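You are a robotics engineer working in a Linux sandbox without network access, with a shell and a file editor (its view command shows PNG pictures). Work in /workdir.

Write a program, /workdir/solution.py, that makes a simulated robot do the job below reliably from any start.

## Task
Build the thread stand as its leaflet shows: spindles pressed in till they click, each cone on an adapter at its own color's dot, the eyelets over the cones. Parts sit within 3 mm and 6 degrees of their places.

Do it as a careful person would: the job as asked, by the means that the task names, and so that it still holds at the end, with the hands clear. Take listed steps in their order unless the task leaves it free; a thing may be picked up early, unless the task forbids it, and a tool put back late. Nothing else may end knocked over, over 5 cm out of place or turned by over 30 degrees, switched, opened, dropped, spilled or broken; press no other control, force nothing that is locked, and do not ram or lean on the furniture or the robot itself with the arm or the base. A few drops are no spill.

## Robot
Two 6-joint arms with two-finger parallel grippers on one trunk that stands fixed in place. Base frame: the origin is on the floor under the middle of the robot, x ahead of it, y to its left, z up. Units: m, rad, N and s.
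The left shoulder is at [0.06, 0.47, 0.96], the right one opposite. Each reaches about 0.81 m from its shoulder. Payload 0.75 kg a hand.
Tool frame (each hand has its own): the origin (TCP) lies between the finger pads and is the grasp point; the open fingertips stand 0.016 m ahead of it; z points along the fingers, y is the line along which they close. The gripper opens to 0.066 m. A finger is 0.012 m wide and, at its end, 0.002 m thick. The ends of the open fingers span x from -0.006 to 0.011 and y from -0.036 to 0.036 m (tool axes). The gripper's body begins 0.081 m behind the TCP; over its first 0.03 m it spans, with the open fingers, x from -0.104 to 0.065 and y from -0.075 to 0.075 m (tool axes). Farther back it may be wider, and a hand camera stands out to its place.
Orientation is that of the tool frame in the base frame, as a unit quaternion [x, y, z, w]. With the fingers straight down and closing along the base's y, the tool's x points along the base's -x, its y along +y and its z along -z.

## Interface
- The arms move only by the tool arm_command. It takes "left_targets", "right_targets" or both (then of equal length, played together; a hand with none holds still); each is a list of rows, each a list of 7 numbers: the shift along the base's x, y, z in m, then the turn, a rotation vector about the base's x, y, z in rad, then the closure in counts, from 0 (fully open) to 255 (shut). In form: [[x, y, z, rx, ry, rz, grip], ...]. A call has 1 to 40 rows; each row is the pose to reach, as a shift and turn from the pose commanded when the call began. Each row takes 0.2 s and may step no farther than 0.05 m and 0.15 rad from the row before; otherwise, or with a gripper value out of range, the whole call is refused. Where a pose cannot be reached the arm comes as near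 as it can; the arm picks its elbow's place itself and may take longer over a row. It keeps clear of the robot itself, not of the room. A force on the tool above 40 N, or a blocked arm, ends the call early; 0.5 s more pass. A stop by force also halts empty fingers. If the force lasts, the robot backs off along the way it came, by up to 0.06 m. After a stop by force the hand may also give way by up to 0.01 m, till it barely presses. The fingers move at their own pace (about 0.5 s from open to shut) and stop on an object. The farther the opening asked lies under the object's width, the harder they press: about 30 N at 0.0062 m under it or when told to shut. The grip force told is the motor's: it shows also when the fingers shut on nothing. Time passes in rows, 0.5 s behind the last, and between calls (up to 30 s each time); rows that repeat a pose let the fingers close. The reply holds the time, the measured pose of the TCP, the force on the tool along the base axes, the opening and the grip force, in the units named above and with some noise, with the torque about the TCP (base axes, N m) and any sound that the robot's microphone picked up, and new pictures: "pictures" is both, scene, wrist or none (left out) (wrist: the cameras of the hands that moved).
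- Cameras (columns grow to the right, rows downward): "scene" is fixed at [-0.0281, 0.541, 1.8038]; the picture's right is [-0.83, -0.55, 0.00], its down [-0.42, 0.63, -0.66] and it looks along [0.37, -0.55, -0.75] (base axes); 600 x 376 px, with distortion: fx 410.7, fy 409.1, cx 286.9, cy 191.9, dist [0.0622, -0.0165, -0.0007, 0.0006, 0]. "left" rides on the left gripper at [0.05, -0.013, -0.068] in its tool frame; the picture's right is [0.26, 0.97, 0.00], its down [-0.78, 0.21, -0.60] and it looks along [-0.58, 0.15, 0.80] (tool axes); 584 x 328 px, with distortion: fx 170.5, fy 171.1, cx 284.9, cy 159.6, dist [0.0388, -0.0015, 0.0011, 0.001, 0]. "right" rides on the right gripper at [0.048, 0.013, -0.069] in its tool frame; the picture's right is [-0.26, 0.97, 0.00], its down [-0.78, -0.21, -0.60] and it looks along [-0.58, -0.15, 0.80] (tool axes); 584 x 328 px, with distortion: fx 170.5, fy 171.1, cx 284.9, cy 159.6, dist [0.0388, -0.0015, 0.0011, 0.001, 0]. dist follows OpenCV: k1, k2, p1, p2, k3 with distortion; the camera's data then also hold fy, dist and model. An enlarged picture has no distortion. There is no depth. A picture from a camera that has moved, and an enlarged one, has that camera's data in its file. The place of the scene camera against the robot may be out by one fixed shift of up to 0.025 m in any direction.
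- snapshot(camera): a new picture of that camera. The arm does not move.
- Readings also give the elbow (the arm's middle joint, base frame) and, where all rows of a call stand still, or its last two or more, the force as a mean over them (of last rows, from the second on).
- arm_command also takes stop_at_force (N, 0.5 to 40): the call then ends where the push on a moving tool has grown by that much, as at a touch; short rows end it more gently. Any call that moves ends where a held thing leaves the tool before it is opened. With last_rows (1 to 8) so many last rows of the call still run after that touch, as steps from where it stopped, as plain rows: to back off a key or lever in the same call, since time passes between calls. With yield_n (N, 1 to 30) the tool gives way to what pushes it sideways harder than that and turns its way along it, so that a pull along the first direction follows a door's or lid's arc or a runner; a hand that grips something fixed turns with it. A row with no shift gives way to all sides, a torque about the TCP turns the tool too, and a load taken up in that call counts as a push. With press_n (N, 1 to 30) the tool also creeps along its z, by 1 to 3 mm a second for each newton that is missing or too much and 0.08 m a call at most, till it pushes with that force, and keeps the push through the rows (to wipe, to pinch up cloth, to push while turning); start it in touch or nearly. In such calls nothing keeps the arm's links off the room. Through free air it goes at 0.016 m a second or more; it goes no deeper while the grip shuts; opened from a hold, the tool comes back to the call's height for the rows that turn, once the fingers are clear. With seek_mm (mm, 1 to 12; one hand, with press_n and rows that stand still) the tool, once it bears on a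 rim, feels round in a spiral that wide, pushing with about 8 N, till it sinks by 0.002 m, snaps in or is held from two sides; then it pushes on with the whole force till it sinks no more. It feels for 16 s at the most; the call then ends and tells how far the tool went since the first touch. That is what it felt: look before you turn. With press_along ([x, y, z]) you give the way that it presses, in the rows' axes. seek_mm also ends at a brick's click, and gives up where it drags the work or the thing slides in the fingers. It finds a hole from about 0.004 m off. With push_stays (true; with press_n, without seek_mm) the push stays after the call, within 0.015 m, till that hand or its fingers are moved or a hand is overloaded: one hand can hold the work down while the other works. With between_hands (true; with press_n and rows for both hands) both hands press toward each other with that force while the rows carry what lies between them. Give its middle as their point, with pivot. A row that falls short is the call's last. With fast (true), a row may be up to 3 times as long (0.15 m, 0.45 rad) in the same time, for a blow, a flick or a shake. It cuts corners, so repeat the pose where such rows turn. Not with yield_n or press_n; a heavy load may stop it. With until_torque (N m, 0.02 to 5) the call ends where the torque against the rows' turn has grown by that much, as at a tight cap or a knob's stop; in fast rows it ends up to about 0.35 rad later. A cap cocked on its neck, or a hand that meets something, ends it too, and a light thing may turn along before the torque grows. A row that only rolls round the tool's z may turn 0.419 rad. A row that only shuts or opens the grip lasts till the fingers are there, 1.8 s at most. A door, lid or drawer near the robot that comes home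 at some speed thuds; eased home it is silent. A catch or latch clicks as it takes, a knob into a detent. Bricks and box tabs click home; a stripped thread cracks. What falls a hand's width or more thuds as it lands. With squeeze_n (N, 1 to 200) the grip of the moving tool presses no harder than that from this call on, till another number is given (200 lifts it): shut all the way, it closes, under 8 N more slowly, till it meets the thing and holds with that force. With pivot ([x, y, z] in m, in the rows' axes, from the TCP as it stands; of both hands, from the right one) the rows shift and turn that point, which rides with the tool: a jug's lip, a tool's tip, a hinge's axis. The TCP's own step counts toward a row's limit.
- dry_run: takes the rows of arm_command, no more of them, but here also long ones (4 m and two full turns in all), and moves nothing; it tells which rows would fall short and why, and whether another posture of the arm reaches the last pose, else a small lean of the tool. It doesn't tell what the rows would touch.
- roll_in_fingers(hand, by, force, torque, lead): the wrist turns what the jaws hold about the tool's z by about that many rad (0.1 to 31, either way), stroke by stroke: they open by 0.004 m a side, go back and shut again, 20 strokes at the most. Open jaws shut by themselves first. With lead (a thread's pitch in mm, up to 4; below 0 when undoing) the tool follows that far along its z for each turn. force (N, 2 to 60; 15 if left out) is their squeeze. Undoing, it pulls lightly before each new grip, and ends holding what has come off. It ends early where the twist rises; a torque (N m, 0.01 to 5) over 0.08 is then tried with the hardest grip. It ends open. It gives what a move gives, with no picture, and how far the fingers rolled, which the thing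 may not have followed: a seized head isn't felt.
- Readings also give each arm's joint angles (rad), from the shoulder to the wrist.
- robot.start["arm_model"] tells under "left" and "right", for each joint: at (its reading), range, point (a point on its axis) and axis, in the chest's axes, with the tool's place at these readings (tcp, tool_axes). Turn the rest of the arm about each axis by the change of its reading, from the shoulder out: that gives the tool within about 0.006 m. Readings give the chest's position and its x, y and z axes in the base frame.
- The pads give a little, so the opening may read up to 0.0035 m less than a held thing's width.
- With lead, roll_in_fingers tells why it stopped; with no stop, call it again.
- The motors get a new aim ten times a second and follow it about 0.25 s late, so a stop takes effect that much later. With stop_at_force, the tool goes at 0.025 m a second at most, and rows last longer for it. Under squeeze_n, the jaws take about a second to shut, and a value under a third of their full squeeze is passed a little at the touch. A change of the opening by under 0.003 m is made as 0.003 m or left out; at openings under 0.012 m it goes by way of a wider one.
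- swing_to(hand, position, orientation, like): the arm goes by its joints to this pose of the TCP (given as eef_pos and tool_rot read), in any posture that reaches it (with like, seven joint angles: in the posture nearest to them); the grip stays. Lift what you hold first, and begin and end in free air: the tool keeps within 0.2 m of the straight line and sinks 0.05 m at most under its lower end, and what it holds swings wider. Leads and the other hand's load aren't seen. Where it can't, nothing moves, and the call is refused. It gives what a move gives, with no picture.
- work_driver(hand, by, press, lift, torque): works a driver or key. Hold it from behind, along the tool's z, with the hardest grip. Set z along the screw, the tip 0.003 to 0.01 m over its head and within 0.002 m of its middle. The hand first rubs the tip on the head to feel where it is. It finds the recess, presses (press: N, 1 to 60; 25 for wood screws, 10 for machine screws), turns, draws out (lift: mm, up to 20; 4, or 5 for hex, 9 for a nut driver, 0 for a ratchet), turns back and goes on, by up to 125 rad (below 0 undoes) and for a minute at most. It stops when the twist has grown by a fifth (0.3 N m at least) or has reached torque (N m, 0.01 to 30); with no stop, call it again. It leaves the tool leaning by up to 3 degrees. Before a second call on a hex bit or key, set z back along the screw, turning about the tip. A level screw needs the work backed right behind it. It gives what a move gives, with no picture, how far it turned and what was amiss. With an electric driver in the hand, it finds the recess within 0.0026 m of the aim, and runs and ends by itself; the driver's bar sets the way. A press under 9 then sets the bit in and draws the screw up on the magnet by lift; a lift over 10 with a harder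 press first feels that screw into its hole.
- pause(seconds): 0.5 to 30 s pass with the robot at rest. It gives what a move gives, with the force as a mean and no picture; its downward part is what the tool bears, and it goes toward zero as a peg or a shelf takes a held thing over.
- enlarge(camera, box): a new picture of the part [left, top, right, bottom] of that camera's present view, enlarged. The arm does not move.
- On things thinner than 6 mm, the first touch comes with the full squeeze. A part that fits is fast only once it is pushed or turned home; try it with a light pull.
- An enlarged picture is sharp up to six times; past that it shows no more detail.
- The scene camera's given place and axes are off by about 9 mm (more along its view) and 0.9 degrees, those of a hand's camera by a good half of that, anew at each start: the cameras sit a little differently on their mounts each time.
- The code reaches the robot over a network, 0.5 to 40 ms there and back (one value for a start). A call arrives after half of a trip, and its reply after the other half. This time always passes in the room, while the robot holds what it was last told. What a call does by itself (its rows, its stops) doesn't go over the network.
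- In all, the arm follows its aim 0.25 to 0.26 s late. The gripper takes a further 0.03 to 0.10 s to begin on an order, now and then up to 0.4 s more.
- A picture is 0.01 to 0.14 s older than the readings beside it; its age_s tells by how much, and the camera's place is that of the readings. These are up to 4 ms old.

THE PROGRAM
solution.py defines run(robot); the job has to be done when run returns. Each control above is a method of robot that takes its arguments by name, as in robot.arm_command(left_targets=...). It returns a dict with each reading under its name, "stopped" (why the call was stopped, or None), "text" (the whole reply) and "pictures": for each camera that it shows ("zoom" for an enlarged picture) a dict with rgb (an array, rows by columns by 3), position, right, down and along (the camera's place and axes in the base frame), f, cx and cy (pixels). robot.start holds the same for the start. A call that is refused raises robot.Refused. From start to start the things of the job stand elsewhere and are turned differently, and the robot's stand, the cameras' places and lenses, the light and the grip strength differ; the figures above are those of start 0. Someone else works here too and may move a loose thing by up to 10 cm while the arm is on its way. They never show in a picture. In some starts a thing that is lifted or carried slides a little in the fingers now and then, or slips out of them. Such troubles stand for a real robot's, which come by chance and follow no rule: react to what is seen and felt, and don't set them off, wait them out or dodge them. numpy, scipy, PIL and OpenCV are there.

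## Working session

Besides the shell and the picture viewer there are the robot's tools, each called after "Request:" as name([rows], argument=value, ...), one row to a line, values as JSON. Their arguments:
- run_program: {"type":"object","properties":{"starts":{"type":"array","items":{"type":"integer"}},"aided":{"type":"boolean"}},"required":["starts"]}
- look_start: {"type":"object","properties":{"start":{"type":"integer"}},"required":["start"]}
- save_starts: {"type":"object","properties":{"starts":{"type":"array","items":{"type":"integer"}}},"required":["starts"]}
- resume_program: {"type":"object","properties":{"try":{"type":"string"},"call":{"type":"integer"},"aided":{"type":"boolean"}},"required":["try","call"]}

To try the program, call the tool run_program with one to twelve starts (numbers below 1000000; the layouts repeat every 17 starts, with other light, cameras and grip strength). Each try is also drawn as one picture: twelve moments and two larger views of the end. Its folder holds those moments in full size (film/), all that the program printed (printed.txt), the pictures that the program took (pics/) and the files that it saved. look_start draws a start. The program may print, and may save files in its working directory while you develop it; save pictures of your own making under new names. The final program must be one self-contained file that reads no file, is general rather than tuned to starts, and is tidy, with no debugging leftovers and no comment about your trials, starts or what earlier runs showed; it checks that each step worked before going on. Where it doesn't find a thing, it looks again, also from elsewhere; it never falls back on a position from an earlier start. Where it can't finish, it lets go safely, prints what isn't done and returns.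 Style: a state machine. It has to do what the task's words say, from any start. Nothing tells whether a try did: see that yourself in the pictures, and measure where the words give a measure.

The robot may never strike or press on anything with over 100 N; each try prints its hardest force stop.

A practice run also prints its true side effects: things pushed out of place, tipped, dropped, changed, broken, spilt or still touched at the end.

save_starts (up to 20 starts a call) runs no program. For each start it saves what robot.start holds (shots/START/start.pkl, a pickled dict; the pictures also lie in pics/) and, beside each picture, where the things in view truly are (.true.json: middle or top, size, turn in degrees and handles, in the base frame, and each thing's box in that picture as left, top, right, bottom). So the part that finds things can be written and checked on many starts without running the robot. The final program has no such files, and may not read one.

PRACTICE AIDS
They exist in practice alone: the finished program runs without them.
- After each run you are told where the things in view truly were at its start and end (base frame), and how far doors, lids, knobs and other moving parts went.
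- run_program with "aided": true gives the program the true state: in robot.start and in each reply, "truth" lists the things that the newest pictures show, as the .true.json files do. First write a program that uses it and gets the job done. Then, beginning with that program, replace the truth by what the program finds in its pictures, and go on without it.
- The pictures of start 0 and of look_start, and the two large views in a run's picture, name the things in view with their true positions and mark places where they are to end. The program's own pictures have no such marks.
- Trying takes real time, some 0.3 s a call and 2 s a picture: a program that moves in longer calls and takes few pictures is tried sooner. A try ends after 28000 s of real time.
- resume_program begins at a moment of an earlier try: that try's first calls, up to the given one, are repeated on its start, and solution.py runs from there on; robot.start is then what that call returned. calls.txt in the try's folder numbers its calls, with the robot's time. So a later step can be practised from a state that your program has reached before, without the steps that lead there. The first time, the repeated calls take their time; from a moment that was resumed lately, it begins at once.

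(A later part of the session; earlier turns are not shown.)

```bash
cd /workdir/dev; cat plan.py
```

```text
from bench import *

# ---------------------------------------------------------------- planning grips and ways

DOWN = np.diag([-1.0, 1.0, -1.0])
PAD_MIDDLE = 0.003
STAND_OFF = 0.055
HOVER = 0.015
LIFT = 0.04
PASS_COST, RELAY_COST = 3.0, 8.0
# The least room, and ample room, for the fingers, the rest of the hand, the forearm and a load.
AT_WORK = np.array([(1.2, 7), (5, 20), (10, 25), (1, 5)]) * MM
ON_THE_WAY = np.array([(2, 25), (4, 30), (8, 30), (2, 25)]) * MM

# Where each shape may be gripped: the point and the width (mm), the jaws' turn (degrees), and how bad a place it is.
HOLDS = {SPINDLE: [((0, 0, z), 11, 0 * EZ, cost) for z, cost in ((17, 0.2), (25, 0), (33, 0.15), (42, 0.5), (52, 0.9))]
         + [((-16, 0, 2), 4, 90 * EX, 1)],
         ADAPTER: [((0, 0, 16), 22.5, 0 * EZ, 0), ((0, 0, 7), 24, 0 * EZ, 1), ((0, 0, 21), 21.5, 0 * EZ, 0.6)],
         CONE: [((0, 0, 57), 34.5, 0 * EZ, 0), ((0, 0, 25), 40, 0 * EZ, 1)],
         MAST: [((0, 0, z), width, spin * EZ, cost) for width, spin in ((24, 0), (8, 90))
                for z, cost in ((50, 0.3), (80, 0), (100, 0), (122, 0.1))]
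         + [((x, 0, 80), 24, 0 * EZ, 2.5) for x in (-4.5, 4.5)],
         BAR: [(point, width, (spin + half) * EZ, cost) for half in (0, 180) for point, width, spin, cost in
               (((0, 0, 14), 32, 0, 0), ((0, 0, 10), 20, 90, 0.2), ((0, 66, 3), 10, 90, 4), ((0, -66, 3), 10, 90, 4))]}
Grip = namedtuple("Grip", "pose width opening cost")
Option = namedtuple("Option", "cost choice")
NO_OPTION = Option(np.inf, None)


def between(a, A, b, B, enough):
    """The room between two placed shapes, if it is less than enough."""
    T, room = inv(A) @ B, enough
    for shape, points in ((a, apply(T, b.cloud)), (b, apply(inv(T), a.vertices))):
        near = ((points > shape.bounds[0] - enough) & (points < shape.bounds[1] + enough)).all(1)
        if near.any():
            room = min(room, shape.distance(points[near]).min())
    return room


def hand(side, T, width):
    return [(fingers(round(width, 3)), T), (PALM[side], T)]


class Space:
    """The free room among some solids, over the table and short of the wall."""

    def __init__(self, solids, floor=-np.inf, wall=-np.inf):
        self.solids, self.floor, self.wall = solids, floor, wall
        self.middles = np.array([apply(T, shape.ball[0]) for shape, T in solids])
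        self.radii = np.array([shape.ball[1] for shape, _ in solids])

    def room(self, shape, T, enough):
        _, y, z = apply(T, shape.vertices).min(0)
        room = min(enough, z - self.floor, y - self.wall)
        apart = np.linalg.norm(self.middles - apply(T, shape.ball[0]), axis=1) - self.radii - shape.ball[1]
        for k in np.argsort(apart):
            if room > max(apart[k], 0):
                room = between(shape, T, *self.solids[k], room)
        return room

    def crowding(self, parts, margins=AT_WORK):
        """0 where all of an arm's parts have ample room, 1 or more where one has too little."""
        worst = 0.0
        for (shape, T), (least, ample) in zip(parts, margins):
            if worst < 1:
                worst = max(worst, (ample - self.room(shape, T, ample)) / (ample - least))
        return worst

    def cost(self, stages):
        """The cost of the most crowded of several stages of a move."""
        worst = 0.0
        for parts in stages:
            worst = max(worst, self.crowding(parts))
            if worst >= 1:
                return np.inf
        return 4 * worst ** 2


def space_for(bench, arm, *but):
    return Space(bench.obstacles(arm.load, *but) + bench.other(arm).body(), TABLE, bench.wall)


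def nearest_arm(bench, T):
    return min(bench.arms, key=lambda arm: np.linalg.norm(SHOULDER[arm.side] - T[:3, 3]))


def limb(side, q, width):
    """Fingers, hand and forearm at a posture."""
    points, _, tool = chain(side, q)
    return hand(side, tool, width) + [(LINK, along(points[3] - points[2], points[2]))]


def laden(arm, q):
    """Fingers, hand, forearm and load, if any, at a posture."""
    parts = limb(arm.side, q, arm.width)
    return parts + [(arm.load.kind.shape, parts[0][1] @ arm.load.local)] if arm.load else parts


def backing(side, T, width, distances=(0, 0.025, STAND_OFF)):
    """The stages of a hand that comes up to, or backs off from, the pose T."""
    return (limb(side, joints_for(side, T @ shift(z=-d)), width) for d in distances)


def ease(side, tools, lift=0.0):
    """The strain of working at these tool poses, backing off from them, and rising from them."""
    stages = [joints_for(side, T) for T in (tools, tools @ shift(z=-STAND_OFF), shift(z=lift) @ tools)]
    smooth = np.ptp(stages, axis=0).max(-1) < 1.2
    return np.where(smooth, np.mean([strain(q) for q in stages], axis=0), np.inf)


def brink(bench, T):
    """How likely a part carried there is to go over the table's front edge if it drops: 0 to 1."""
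    return np.clip(1 - (T[..., 0, 3] - bench.front) / (0.05 + 0.5 * np.abs(T[..., 2, 3] - TABLE)), 0, 1)


def from_above(tools):
    """Which tool poses suit work on the table: pointing down, the jaws about level, and no part too low."""
    clear = [(tools[..., 2, :3] @ shape.vertices.T).min(-1) + tools[..., 2, 3] > TABLE + least + 0.3 * MM
             for (shape, _), (least, _) in zip(hand("right", tools, 0.03), AT_WORK)]
    return (tools[..., 2, 2] < -0.55) & (np.abs(tools[..., 2, 1]) < 0.15) & clear[0] & clear[1]


def cheapest(estimates, settle, limit=300, best=NO_OPTION):
    """The best option that settle(*index) gives, trying the indices in the order of their low estimates."""
    for k in np.argsort(estimates, axis=None, kind="stable")[:limit]:
        if not estimates.flat[k] < best.cost - 0.15:
            break
        extra, choice = settle(*np.unravel_index(k, estimates.shape))
        if estimates.flat[k] + extra < best.cost:
            best = Option(estimates.flat[k] + extra, choice)
    return best


@lru_cache(maxsize=None)
def grips_on(shape, camera):
    """The tool poses in a shape's frame, leaning either way, in which the open hand has room round it."""
    grips, itself = [], Space([(shape, np.eye(4))])
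    for point, width, spin, cost in HOLDS[shape]:
        for lean in np.arange(-165, 180, 15) * DEG:
            R = rot(spin * DEG) @ rot(-EY * lean) @ DOWN
            for depth, play, extra in ((4, 7, 0), (9, 7, 0.4), (9, 4, 1.2), (12, 5, 2.0)):
                T = pose(R, np.array(point) * MM) @ shift(-PAD_MIDDLE, 0, -depth * MM)
                opening = (width + 2 * play) * MM
                crowding = itself.crowding(hand("right", T, opening), AT_WORK * (1, 0.55))
                if crowding < 1:
                    unseen = 2.5 * blur(camera, shape, T, width * MM) / MM
                    grips.append(Grip(T, width * MM, opening, cost + extra + 2 * crowding ** 2 + unseen))
    return grips


def blur(camera, shape, T, width):
    """How unsure the hand's camera leaves the sideways place of the foot of a shape that is gripped at T."""
    camera.view.pose = T @ camera.told_mount
    line = outline(camera.view, shape, np.eye(4), [(fingers(width), T)])
    J = leverage(camera.view, line, np.zeros(3))
    doubt = np.linalg.inv(J.T @ (J * line.weights[:, None]) + np.linalg.inv(spread(2 * MM, 4 * DEG)))
    return np.sqrt(doubt[0, 0] + doubt[1, 1])


class Plan:
    """How one part gets to its seat: in the grip it is picked with, by way of the other hand, or of the table."""

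    # What handing over from each grip costs beyond the best case; it is much the same for any seat.
    pass_costs = {}

    def __init__(self, bench, part, seat, lead):
        self.bench, self.part, self.lead, kind = bench, part, lead, part.kind
        self.fitter, self.space = nearest_arm(bench, seat), Space(bench.obstacles(part), TABLE, bench.wall)
        self.seats, self.grips = seat @ kind.twins, grips_on(kind.shape, self.fitter.camera)
        self.poses = kind.twins @ np.array([grip.pose for grip in self.grips])[:, None]
        self.costs = np.array([grip.cost for grip in self.grips])
        self.seat_estimates = self.seat_ease(seat @ self.poses).min(1)
        self.least = (self.seat_estimates + self.costs).min()
        self.seat_cost = lru_cache(None)(lambda k: self.seating(self.grips[k]).cost)
        self.rests = kind.rests
        self.relay_costs = np.min([np.where(from_above(rest @ self.poses).any(1), self.least + RELAY_COST + 2 * n, np.inf)
                                   for n, rest in enumerate(self.rests)], axis=0)

    def seat_ease(self, tools):
        return ease(self.fitter.side, tools, self.lead + HOVER) + 1.5 * (1 + tools[..., 2, 2])

    def seating(self, grip):
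        """The best way round to seat the part in this grip: its pose on the seat."""
        side, tools = self.fitter.side, self.seats @ grip.pose

        def settle(k):
            lifted = [limb(side, joints_for(side, shift(z=z) @ tools[k]), grip.width)
                      for z in (self.lead / 2, self.lead + HOVER)]
            return self.space.cost([*backing(side, tools[k], grip.opening), *lifted]), self.seats[k]
        return cheapest(self.seat_ease(tools), settle)

    def picking(self, best, aside=False):
        """The part, an arm and a grip to pick it up with, for its seat or to be laid aside, if that beats the best."""
        tools, arms = self.part.pose @ self.poses, self.bench.arms
        onward = np.array([self.relay_costs if aside else self.onward_estimates(arm) for arm in arms])
        estimates = np.array([ease(arm.side, tools, LIFT) for arm in arms]) + (self.costs + onward)[..., None]

        def settle(a, k, j):
            arm, grip = arms[a], self.grips[k]._replace(pose=self.poses[k, j])
            lifted = limb(arm.side, joints_for(arm.side, shift(z=LIFT) @ tools[k, j]), grip.width)
            cost = self.space.cost([*backing(arm.side, tools[k, j], grip.opening), lifted])
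            if np.isfinite(cost) and not aside:
                cost += self.onward_cost(arm, k) - onward[a, k]
            return cost, (self.part, arm, grip)
        return cheapest(estimates, settle, 6000, best)

    def onward_estimates(self, arm):
        """Low estimates of what is still to do once the arm holds the part, for each grip."""
        return np.minimum(self.seat_estimates if arm is self.fitter else PASS_COST + self.least, self.relay_costs)

    def onward_cost(self, arm, k):
        if arm is self.fitter:
            return min(self.seat_cost(k), self.relay_costs[k])
        key = self.part.kind, k
        if key not in self.pass_costs:
            self.pass_costs[key] = max(self.taking(arm, self.grips[k], self.hands_cost).cost - self.least, 0)
        return min(PASS_COST + self.least + self.pass_costs[key], self.relay_costs[k])

    def hands_cost(self, giver, held, grip):
        """How much the two hands crowd each other while one comes up and the other leaves."""
        cost, pairs = 0.0, ((giver, held, self.bench.other(giver), grip), (self.bench.other(giver), grip, giver, held))
        for holder, hold, mover, move in pairs:
            if np.isfinite(cost):
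                space = Space(hand(holder.side, hold.pose, hold.width))
                cost += space.cost(hand(mover.side, move.pose @ shift(z=-d), move.opening) for d in (0, 0.03))
        return Option(cost, grip)

    def taking(self, giver, held, judge):
        """The best grip for the fitting hand to take the part over with, if that beats laying it down."""
        apart = np.linalg.norm(self.poses[..., :3, 3] - held.pose[:3, 3], axis=-1)
        facing = self.poses[..., :3, 2] @ held.pose[:3, 2]
        estimates = (self.costs + self.seat_estimates)[:, None] + np.maximum(facing + 0.3, 0)
        estimates = np.where((facing < 0.35) & (apart > 0.016), estimates, np.inf)

        def settle(k, j):
            cost, choice = judge(giver, held, self.grips[k]._replace(pose=self.poses[k, j]))
            return cost + (self.seat_cost(k) - self.seat_estimates[k] if np.isfinite(cost) else 0), choice
        return cheapest(estimates, settle, 300, Option(self.least + RELAY_COST - PASS_COST, None))

    def passing(self, giver, held):
        """The part's pose where the hands meet, and the other hand's grip."""
        rng, taker = np.random.default_rng(0), self.bench.other(giver)
        meetings = np.tile(np.eye(4), (30000, 1, 1))
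        meetings[:, :3, :3] = Rotation.random(len(meetings), rng).as_matrix()
        low = np.array([max(self.bench.front + 0.03, 0.38), -0.14, TABLE + 0.08])
        meetings[:, :3, 3] = low + rng.random((len(meetings), 3)) * (0.12, 0.28, 0.2)
        meetings = meetings @ inv(shift(*self.part.kind.shape.ball[0]))
        giving = ease(giver.side, meetings @ held.pose) + 6 * (meetings[:, 2, 3] - low[2]) + 1.5 * brink(self.bench, meetings)
        best = np.argsort(giving)[:5000]
        meetings, giving = meetings[best], giving[best]

        def judge(giver, held, grip):
            cost = self.hands_cost(giver, held, grip).cost
            if not np.isfinite(cost):
                return NO_OPTION

            def settle(k):
                stages = [*backing(giver.side, meetings[k] @ held.pose, held.opening, (0, STAND_OFF)),
                          *backing(taker.side, meetings[k] @ grip.pose, grip.opening, (0, STAND_OFF))]
                worst = max(self.space.crowding(parts, ON_THE_WAY * 1.5) for parts in stages)
                return 4 * worst ** 2 if worst < 1 else np.inf, (meetings[k], grip)
            meeting = cheapest(giving + ease(taker.side, meetings @ grip.pose), settle, 80)
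            return Option(cost + meeting.cost - giving[0], meeting.choice)
        return self.taking(giver, held, judge)

    def laying(self, arm):
        """A pose in which the arm can lay the part on the table, clear of everything and easy to pick up again."""
        rng, bench, kind, best = np.random.default_rng(0), self.bench, self.part.kind, NO_OPTION
        spots = rng.uniform((bench.front + 0.05, bench.wall + 0.12, 0, -np.pi), (bench.front + 0.3, 0.42, 0, np.pi), (5000, 4))
        spots, beside = np.array([flat(*spot) for spot in spots]), Space(self.space.solids)

        def settle(k):
            room = beside.room(kind.shape, places[k], 0.05)
            if room < 0.015 or apply(places[k], kind.shape.vertices)[:, 0].min() < bench.front + 0.03:
                return NO_OPTION
            picker, grip, _ = regrips[later[:, k].argmin()]
            return 60 * (0.05 - room) + self.space.cost([*backing(arm.side, tools[k], arm.grip.opening),
                                                         *backing(picker.side, spots[k] @ grip.pose, grip.opening)]), places[k]
        for rest in self.rests:
            twins, regrips = kind.twins[from_above(rest @ kind.twins @ arm.grip.pose)], self.regrips(rest)
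            if len(twins) and regrips:
                places = spots @ rest @ rng.choice(twins, len(spots))
                tools = places @ arm.grip.pose
                later = np.array([ease(picker.side, spots @ grip.pose, LIFT) + cost for picker, grip, cost in regrips])
                best = cheapest(ease(arm.side, tools, LIFT) + later.min(0), settle, 2000, best)
        return best

    def regrips(self, rest):
        """For either arm, the few best grips on the part as it rests so: the arm, the grip and the cost from there on."""
        tools, regrips = rest @ self.poses, []
        handy = from_above(tools)
        for arm in self.bench.arms:
            estimates = np.where(handy.any(1), self.costs + self.onward_estimates(arm), np.inf)
            for k in np.argsort(estimates)[:min(16, np.isfinite(estimates).sum())]:
                cost = self.costs[k] + self.onward_cost(arm, k) if arm is self.fitter else estimates[k] + 2
                regrips.append((arm, self.grips[k]._replace(pose=tools[k, handy[k].argmax()]), cost))
        return regrips


def tucked(waist):
    return np.array([waist, -0.62, 1.75, 0.0, 1.85, 0.0])


def lookout(space, arm, point):
    """An easy posture from which the hand's camera looks down on a point, past the open fingers."""
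    facing = np.arctan2(*(point - SHOULDER[arm.side])[1::-1])
    eye, gaze = arm.camera.local[:3, 3], unit((-0.3, 0, 1))
    views = [(pose(rot(EZ * facing * share) @ rot(-EY * lean * DEG) @ DOWN, point) @ shift(*-(eye + gaze * distance)),
              (lean / 40) ** 2 + 8 * abs(distance - 0.33))
             for share in (0.3, 0.65, 1) for lean in range(-30, 50, 10) for distance in (0.27, 0.33, 0.39)]
    postures = joints_for(arm.side, np.array([T for T, _ in views]))

    def settle(k):
        crowding = space.crowding(limb(arm.side, postures[k], arm.width), ON_THE_WAY * 2)
        return 4 * crowding ** 2 if crowding < 1 else np.inf, postures[k]
    return cheapest(strain(postures) + [cost for _, cost in views], settle).choice


def route(bench, arm, goal):
    """The postures to pass through on the best way to the goal, or None where every way is blocked."""
    def exits(q):
        T = tool_at(arm.side, q)
        near = [joints_for(arm.side, shift(z=up) @ T @ shift(z=-back))
                for back, up in ((0, 0.05), (0.05, 0), (0, 0.11), (0.05, 0.09))]
        near = [[q]] + [[q, p] for p in near if np.isfinite(strain(p)) and np.abs(p - q).max() < 1]
        return near + [way + [tucked(q[0])] for way in near]

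    @lru_cache(maxsize=None)
    def leg_cost(a, b):
        count, total = int(sweep(a, b) / 0.02) + 1, 0.0
        for q in np.linspace(a, b, count + 1)[1:]:
            parts = laden(arm, q)
            crowding = space.crowding(parts, ON_THE_WAY)
            if crowding > tightest:
                return np.inf
            total += (crowding ** 2 + (0.2 * brink(bench, parts[-1][1]) if arm.load else 0)) * sweep(a, b) / count
        return total

    def settle(k):
        cost = 0.0
        for a, b in zip(ways[k], ways[k][1:]):
            cost += 60 * leg_cost(tuple(a), tuple(b)) if np.isfinite(cost) else 0
        return cost, ways[k]

    space = space_for(bench, arm)
    tightest = max(1.0, *(space.crowding(laden(arm, q), ON_THE_WAY) + 0.02 for q in (arm.posture, goal)))
    ways = [out + back[::-1] for out in exits(arm.posture) for back in exits(goal)]
    lengths = np.array([sum(sweep(a, b) + 0.03 for a, b in zip(way, way[1:])) for way in ways])
    return cheapest(lengths, settle).choice


def sweep(a, b):
    """Roughly how far the hand travels between two postures."""
    return np.linalg.norm(np.subtract(a, b) * (0.5, 0.5, 0.4, 0.22, 0.22, 0.12))
```

```bash
cd /workdir/dev; cat bench.py kinds.py
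```

```text
from arm import *
from kinds import *
from itertools import permutations

# ---------------------------------------------------------------- keeping track of the table

SURE = 0.55
# The table's far left corner is for the chest of drawers: it is neither searched nor entered.
CORNER = Shape(grain=40.0).box(300, 500, 0, 250), shift(0.79, 0.63, TABLE)
SUPPORTS = {"base": PLATE_TOP, "rack": RACK_TOP}
HANDLED = (SPINDLE, ADAPTER, CONE, MAST, BAR)
RACKED = {"mast": [RACK_SLOT], "spindle": RACK_HOLES}


class Bench:
    """The robot's arms and cameras, and all that they have found on the table."""

    def __init__(self, robot):
        self.belief, self.things = Belief(), []
        self.arms = [Arm(self.belief, robot, side) for side in ("left", "right")]
        self.overview = Camera(self.belief, robot, "scene")
        self.front, self.back, self.wall = 0.2, 0.9, -0.8

    def other(self, arm):
        return self.arms[arm is self.arms[0]]

    def all(self, name):
        return [thing for thing in self.things if thing.kind.name == name and thing.present]

    def one(self, name):
        return next(iter(self.all(name)), None)

    def loose(self, name):
        return [thing for thing in self.all(name) if not thing.parent]

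    def mislaid(self):
        """The kinds of the things that are no longer where they were."""
        return [kind for kind in KINDS.values() if any(thing.kind is kind and thing.misses for thing in self.things)]

    def obstacles(self, *but):
        """The solids to keep clear of, those that may have gone included."""
        return [thing.solid for thing in self.things if thing not in but] + [CORNER]

    def solids(self, *but):
        return [thing.solid for thing in self.things if thing.present and thing not in but] + [CORNER]

    def blockers(self, camera, *but):
        """What may hide things from a camera; of its own arm, only the fingers are in front of it."""
        parts = [arm.body()[:1 if arm is camera.arm else None] for arm in self.arms]
        return self.solids(*but) + sum(parts, [])

    def calibrate_hand(self, arm):
        """Learn where the hand's camera sits from how it sees the open fingers."""
        tips = Thing(self.belief, Kind("fingers", fingers(arm.width), "black", least_cover=0.2), np.eye(4),
                     spread(0, 0), arm)
        ends = tips.corners[tips.kind.shape.vertices[:, 2] > 0]
        near = np.r_[ends, ends - arm.pose[:3, 2] * 0.025]
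        return all([arm.camera.measure(arm.camera.take(points), tips, []) for points in (None, near)])

    def panorama(self):
        """One sharp picture of the whole table from the fixed camera."""
        camera = self.overview
        whole = camera.shoot()
        self.find_table(camera.develop(whole))
        ends = np.linspace(self.wall, 0.42, 7)
        tiles = [camera.shoot(box_corners((self.front, a, TABLE), (self.front + 0.33, b, TABLE + 0.05)))
                 for a, b in zip(ends, ends[1:])]
        region = box_corners((self.front - 0.03, self.wall, TABLE), (self.back, 0.42, TABLE + 0.25))
        return camera.develop(mosaic(whole, tiles, region))

    def find_table(self, picture):
        """Where the table's front edge and the wall at its right end are."""
        picture.pose = self.overview.pose
        mask = cv2.morphologyEx((picture.likeness("table") > 0.5).astype(np.uint8), cv2.MORPH_OPEN, np.ones((3, 3)))
        x, y, _ = picture.on_level(np.c_[columns, rows], TABLE).T
        near = (x > 0.15) & (x < 1.0) & (y > -0.95) & (y < 0.4)
        if near.sum() > 200:
            self.front, self.back = np.percentile(x[near], (0.7, 99))
            self.wall = np.percentile(y[near & (x < 0.65)], 0.5)

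    def in_view(self, camera, picture, thing):
        """The share of a thing that the picture should show, unless it is too small there to tell."""
        shape, T = thing.solid
        if shape.ball[1] * picture.f[0] < 12 * np.linalg.norm(thing.middle - picture.eye):
            return 0.0
        return len(core_in_view(picture, shape, T, self.blockers(camera, thing))) / len(shape.core)

    def measure(self, camera, picture, thing):
        found = camera.measure(picture, thing, self.blockers(camera, thing))
        if found:
            thing.quality, thing.misses = max(thing.quality, found.share * found.cover), 0
        return found

    def track(self, camera, picture, thing, doubts):
        """Measure a thing; while that fails, allow for more and more that it has shifted."""
        found = self.measure(camera, picture, thing)
        for doubt in doubts:
            if not found:
                thing.loosen(doubt)
                found = self.measure(camera, picture, thing)
        return found

    def review(self, camera, picture, things):
        """Measure those that the picture should show, and count a miss for a loose one that is plainly not there."""
        shown = {thing: self.in_view(camera, picture, thing) for thing in things}
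        due = sorted((thing for thing in things if shown[thing] > 0.35), key=lambda t: -t.quality * t.kind.shape.ball[1])
        before, outcomes = self.belief.saved(), []
        # The first one measured sets the view for the others; where many of them then fail, another goes first.
        for first in range(3):
            self.belief.restore(before)
            failed = [thing for thing in due[first:] + due[:first] if not self.measure(camera, picture, thing)]
            outcomes.append((sum(thing.quality for thing in failed), first, failed, self.belief.saved()))
            if len(due) < first + 3 or sum(thing.quality > SURE for thing in failed) < 2:
                break
        _, _, failed, after = min(outcomes)
        self.belief.restore(after)
        picture.pose = camera.pose
        for thing in failed:
            if shown[thing] > 0.7 and not thing.parent:
                self.miss(thing)

    def miss(self, thing):
        thing.quality, thing.misses = 0.0, thing.misses + 1
        if thing.misses > 3 and thing.kind.name != "base":
            self.things.remove(thing)

    def study(self, camera, picture):
        self.review(camera, picture, self.things)
        self.look_for(camera, picture, KINDS.values())

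    def look_for(self, camera, picture, kinds):
        """Look in a picture for those things of these kinds that are not known surely."""
        for kind in kinds:
            if kind.name in RACKED:
                self.look_in_rack(camera, picture, kind)
            if sum(thing.quality > SURE or bool(thing.parent) for thing in self.all(kind.name)) < kind.count:
                self.look_on_table(camera, picture, kind)

    def enter(self, camera, picture, kind, seen, level):
        """Add a thing that has just been sighted; where that makes one too many, the least sure one gives way."""
        thing = Thing(self.belief, kind, kind.settled(seen, level), kind.doubt(seen, 0.04))
        found = camera.measure(picture, thing, self.blockers(camera), seen)
        if found:
            thing.quality = found.share * found.cover
            self.things.append(thing)
            alike = [other for other in self.things if other.kind is kind]
            if len(alike) > kind.count:
                self.replace(min((other for other in alike if not other.parent), key=lambda t: t.quality), thing)

    def replace(self, old, new):
        self.things.remove(old)
        for thing in self.things:
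            if thing.parent is old:
                thing.parent = new

    def look_in_rack(self, camera, picture, kind):
        for rack in self.all("rack"):
            doubt = spread((2 * MM, 4 * MM, 0), (0.7 * DEG, 0.7 * DEG, 2 * DEG), rack.pose[:3, :3])
            for T in (rack.pose @ twin @ shift(*place) for twin in rack.kind.twins for place in RACKED[kind.name]):
                blockers = self.blockers(camera)
                if self.has_room(picture, kind, T, blockers, rack):
                    found = fit(picture, kind.shape, kind.paint, T, doubt, blockers, 1)
                    if kind.matches(found) and self.has_room(picture, kind, found.pose, blockers, rack):
                        self.enter(camera, picture, kind, found.pose, T[2, 3])

    def look_on_table(self, camera, picture, kind):
        """Explain the patches of a kind's colour that no known thing accounts for, the largest first."""
        known, spent = self.accounted_for(camera, picture, kind), ~picture.over(self.front, self.back, self.wall)
        for _ in range(2 * kind.count + 2):
            blob = self.largest_blob(picture, kind, ~(known | spent))
            if blob is None:
                return
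            found, level = self.explain(camera, picture, kind, blob, known)
            if found:
                self.enter(camera, picture, kind, found.pose, level)
                known |= grown(picture.silhouette(kind.shape, found.pose), 2)
            else:
                spent |= blob

    def dot_colours(self, camera, picture):
        """The colours of the base's dots in the order of its holes, or None unless the picture leaves no doubt."""
        base = self.one("base")
        dots = apply(base.pose, DOTS)
        pixels = picture.project(dots)
        shown = picture.inside(pixels, 3) & ~hidden_by(self.blockers(camera, base), picture.eye, dots)
        likeness = np.array([sample(picture.likeness(colour), pixels) for colour in COLOURS]) * shown
        order = max(permutations(range(4)), key=lambda order: likeness[order, range(4)].sum())
        return [COLOURS[k] for k in order] if (likeness[order, range(4)] > 0.15).sum() >= 3 else None

    def accounted_for(self, camera, picture, kind):
        """The pixels of known things, but for those on a flat top that look more like a thing of this kind."""
        known = np.zeros((picture.height, picture.width), bool)
        for thing in (thing for thing in self.things if thing.present):
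            own = picture.silhouette(*thing.solid)
            if thing.kind.name in SUPPORTS and kind.shape in HANDLED:
                own &= picture.likeness(kind.paint) < np.maximum(picture.likeness(thing.kind.paint), 0.5)
            known |= grown(own, int(thing.kind.roughness * picture.f[0] / np.linalg.norm(thing.middle - picture.eye)))
        for solid in self.blockers(camera, *self.things):
            known |= picture.silhouette(*solid)
        return grown(known, 2)

    def largest_blob(self, picture, kind, free):
        """The largest patch of the kind's colour that could be a good part of such a thing."""
        seeds = ((picture.likeness(kind.paint) > 0.5) & free).astype(np.uint8)
        _, labels, stats, middles = cv2.connectedComponentsWithStats(seeds)
        for k in 1 + np.argsort(-stats[1:, cv2.CC_STAT_AREA])[:12]:
            x, y, _ = picture.on_level(middles[k], TABLE + kind.shape.ball[0][2])[0]
            whole = picture.silhouette(kind.shape, shift(x, y) @ kind.rests[0]).sum()
            if stats[k, cv2.CC_STAT_AREA] > max(0.12 * whole, 25):
                return labels == k
        return None

    def levels(self, picture, kind, blob):
        """The heights of the tops on which a patch of the picture may lie."""
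        middle, levels = np.argwhere(blob).mean(0)[::-1], [TABLE]
        for name, top in SUPPORTS.items():
            for support in self.all(name) if kind.shape in HANDLED else []:
                point = picture.on_level(middle, TABLE + top + 0.012) - EZ * 0.014
                levels += [TABLE + top] if support.kind.shape.distance(apply(inv(support.pose), point)) < 0.01 else []
        return levels

    def explain(self, camera, picture, kind, blob, known):
        """The best fit of a resting thing of this kind to a patch of its colour, if any will do, and its level."""
        blockers, fits = self.blockers(camera), [(0, 0, None, TABLE)]
        for level in self.levels(picture, kind, blob):
            for T in self.guesses(picture, kind, blob, known, level):
                if not self.has_room(picture, kind, T, blockers) or spill(picture, kind, T) > kind.most_spill + 0.25:
                    continue
                doubt = kind.doubt(T, 0.002 + 0.06 * kind.shape.ball[1] + 2 * kind.roughness) + camera.level_doubt(T[:3, 3])
                found = fit(picture, kind.shape, kind.paint, T, doubt, blockers, 2)
                beside = spill(picture, kind, found.pose) / kind.most_spill
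                if kind.matches(found) and beside < 1 and self.has_room(picture, kind, found.pose, blockers):
                    usual = np.allclose(T[2], kind.rests[0][2])
                    fits.append((merit(found) * (1 - 0.4 * beside) * (4 + usual), len(fits), found, level))
        return max(fits)[2:]

    def guesses(self, picture, kind, blob, known, level):
        """The few resting poses in which the thing accounts for most of its colour."""
        likeness, beyond = picture.likeness(kind.paint), ~picture.over(self.front, self.back, self.wall)
        hope = likeness * np.where(beyond, 1 - 0.7 * likeness.mean(where=beyond) if beyond.any() else 1, 1)
        hope = cv2.GaussianBlur(np.where(known, 0.4, hope).astype(np.float32), (0, 0), 1.5)
        hope[[0, -1]] = hope[:, [0, -1]] = 0.3
        tilts = kind.tilts + kind.leanings
        poses = np.array([T for tilt in tilts for T in placings(picture, kind, tilt, level, blob, hope)])
        masks = (picture.silhouette(kind.shape, T) for T in poses)
        gains = [(hope[mask] - 0.4).sum() * (blob[mask].sum() > 0.08 * mask.sum()) for mask in masks]
        gains = gains * (poses[:, 0, 3] > self.front)
        places = np.c_[poses[:, :2, 3] / kind.shape.ball[1], 2 * poses[:, :3, 2], poses[:, :2, 1] * (not kind.round)]
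        chosen = distinct(np.arange(len(poses)), places, gains, 0.5, min(3 * len(tilts), 8))
        guesses = [poses[k] for k in chosen if gains[k] > max(0.6 * gains.max(), 0)]
        if kind.symmetry == 1 and kind.most_yaw == np.pi:
            middles = [apply(T, kind.shape.core.mean(0)) for T in guesses]
            guesses += [flat(2 * x, 2 * y, 0, np.pi) @ T for T, (x, y, _) in zip(guesses, middles)]
        return guesses

    def has_room(self, picture, kind, T, blockers, *but):
        """Whether most of such a thing would be in plain view, and not inside another one."""
        core = apply(T, kind.shape.core)
        return (len(core_in_view(picture, kind.shape, T, blockers)) > 0.5 * len(core)
                and all((shape.distance(apply(inv(S), core)) < -0.5 * MM).mean() < 0.2 for shape, S in self.solids(*but)))


def placings(picture, kind, tilt, level, blob, hope):
    """Poses at rest with that tilt which put the thing onto the blob, and as much of it as can be onto hopeful pixels."""
    rng, rest = np.random.default_rng(0), shift(z=level - TABLE) @ kind.resting(tilt)
    turns, radius = bool(tilt % 180) or not kind.round, kind.shape.ball[1]
    core, n = apply(rest, kind.shape.core[::2]), 4000 if turns else 400
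    rays, yaws = picture.rays(rng.choice(np.argwhere(blob)[:, ::-1], n)), rng.uniform(-1, 1, n) * kind.most_yaw * turns
    pinned = np.einsum("nij,nj->ni", turn(0, 1, yaws), rng.choice(core, n))
    offsets = picture.eye + rays * ((pinned[:, 2] - picture.eye[2]) / rays[:, 2])[:, None] - pinned
    tries = np.c_[offsets[:, :2], yaws]
    for stray in (0.12, 0.05, 0):
        points = core @ turn(0, 1, -tries[:, 2]) + tries[:, None] * (1, 1, 0)
        places = np.c_[tries[:, :2] / radius, np.cos(tries[:, 2]), np.sin(tries[:, 2])]
        best = distinct(tries, places, sample(hope, picture.project(points)).mean(1), 0.2, 16)
        jitter = rng.normal(size=(40, 1, 3)) * (radius, radius, turns) * stray
        tries = np.r_[best, (best + jitter).reshape(-1, 3)]
    return [flat(x, y, 0, yaw) @ rest for x, y, yaw in best]


def spill(picture, kind, T):
    """How much of the thing's own colour lies round it; a true sighting stands out from its surroundings."""
    own = picture.silhouette(kind.shape, T)
    ring = grown(own, 6) & ~grown(own, 2)
    return picture.likeness(kind.paint)[ring].sum() / max(ring.sum(), 1)
from belief import *
from dataclasses import dataclass

# ---------------------------------------------------------------- the things on the table


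def upright(T):
    return T[2, 2] > np.cos(5 * DEG)


@dataclass(frozen=True, eq=False)
class Kind:
    """A sort of thing, with the tilts (degrees) at which it rests, the usual first, or leans on something."""
    name: str
    shape: Shape
    paint: str
    count: int = 1
    tilts: tuple = (0,)
    leanings: tuple = ()
    symmetry: int = 24
    least_share: float = 0.45
    least_cover: float = 0.45
    most_spill: float = 0.25
    most_yaw: float = np.pi
    roughness: float = 0.15 * MM

    @property
    def round(self):
        return self.symmetry > 2

    @property
    def twins(self):
        """The turns that leave it as it is."""
        return np.array([flat(0, 0, 0, 2 * np.pi * k / self.symmetry) for k in range(self.symmetry)])

    @property
    def model_doubt(self):
        return spread(self.roughness, 9 * self.roughness)

    def matches(self, found):
        return found.share > self.least_share and found.cover > self.least_cover and found.support > 8

    def tracks(self, found):
        """A thing that was expected just there may be in deep shade."""
        return found.share > self.least_share and found.share ** 2 * found.cover > 0.08 and found.support > 8

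    def resting(self, tilt):
        """Its pose on the table at the room's origin, tilted about its y, or about its x where the tilt is negative."""
        R = rot((EY if tilt > 0 else EX) * tilt * DEG)
        lowest = (self.shape.vertices @ R[2]).min() if tilt else 0.0
        return pose(R, (0, 0, TABLE - lowest))

    @property
    def rests(self):
        return [self.resting(tilt) for tilt in self.tilts]

    def settled(self, T, level):
        """The pose nearest to T in which it rests on that level."""
        if upright(T):
            return flat(T[0, 3], T[1, 3], level, yaw_of(T))
        return shift(z=level - apply(T, self.shape.vertices)[:, 2].min()) @ T

    def doubt(self, T, sideways):
        """Covariance of its pose where it has been sighted, resting on whatever it rests on."""
        if upright(T):
            return spread((sideways, sideways, 0.3 * MM), (0.1 * DEG, 0.1 * DEG, 0 if self.round else 4 * DEG))
        corners = self.shape.vertices @ T[:3, :3].T
        across = unit(np.cross(EZ, T[:3, 2]) + 1e-9 * EY)
        return spread((sideways, sideways, 1.2 * MM), (0, 5 * DEG, 5 * DEG),
                      np.c_[np.cross(across, EZ), across, EZ], corners[corners[:, 2].argmin()])


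class Thing(Frame):
    def __init__(self, belief, kind, T, cov, parent=None):
        super().__init__(belief, T, cov, parent)
        self.kind, self.quality, self.misses = kind, 0.0, 0

    @property
    def present(self):
        """Whether it, and whatever it sits on, was there at the last look."""
        return not self.misses and (not isinstance(self.parent, Thing) or self.parent.present)

    @property
    def solid(self):
        return self.kind.shape, self.pose

    @property
    def middle(self):
        return apply(self.pose, self.kind.shape.ball[0])

    @property
    def corners(self):
        return apply(self.pose, self.kind.shape.vertices)


COLOURS = ("red", "yellow", "green", "blue")
KINDS = {kind.name: kind for kind in (
    Kind("base", BASE, "beige", symmetry=1, most_spill=0.35),
    Kind("rack", RACK, "wood", symmetry=2, least_share=0.3),
    Kind("leaflet", LEAFLET, "white", symmetry=1, least_share=0.3, most_spill=1, most_yaw=0.5, roughness=4 * MM),
    Kind("vase", VASE, "mint", least_share=0.3, roughness=4 * MM),
    Kind("dish", DISH, "white", least_share=0.35, roughness=2 * MM),
    *(Kind(colour + " cone", CONE, colour, tilts=(0, 96), least_share=0.4) for colour in COLOURS),
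    Kind("spool", SPOOL, "red tan", roughness=MM),
    Kind("bar", BAR, "grey", tilts=(0, 164), symmetry=1, least_share=0.4),
    Kind("mast", MAST, "steel", tilts=(-90, 90), symmetry=2, least_share=0.35),
    Kind("spindle", SPINDLE, "white", 4, (102,), (70, 37, 55, 86, 116)),
    Kind("adapter", ADAPTER, "grey", 4, (0, 95, 180)),
    Kind("thimble", THIMBLE, "steel", least_share=0.3, least_cover=0.35, roughness=MM))}
```

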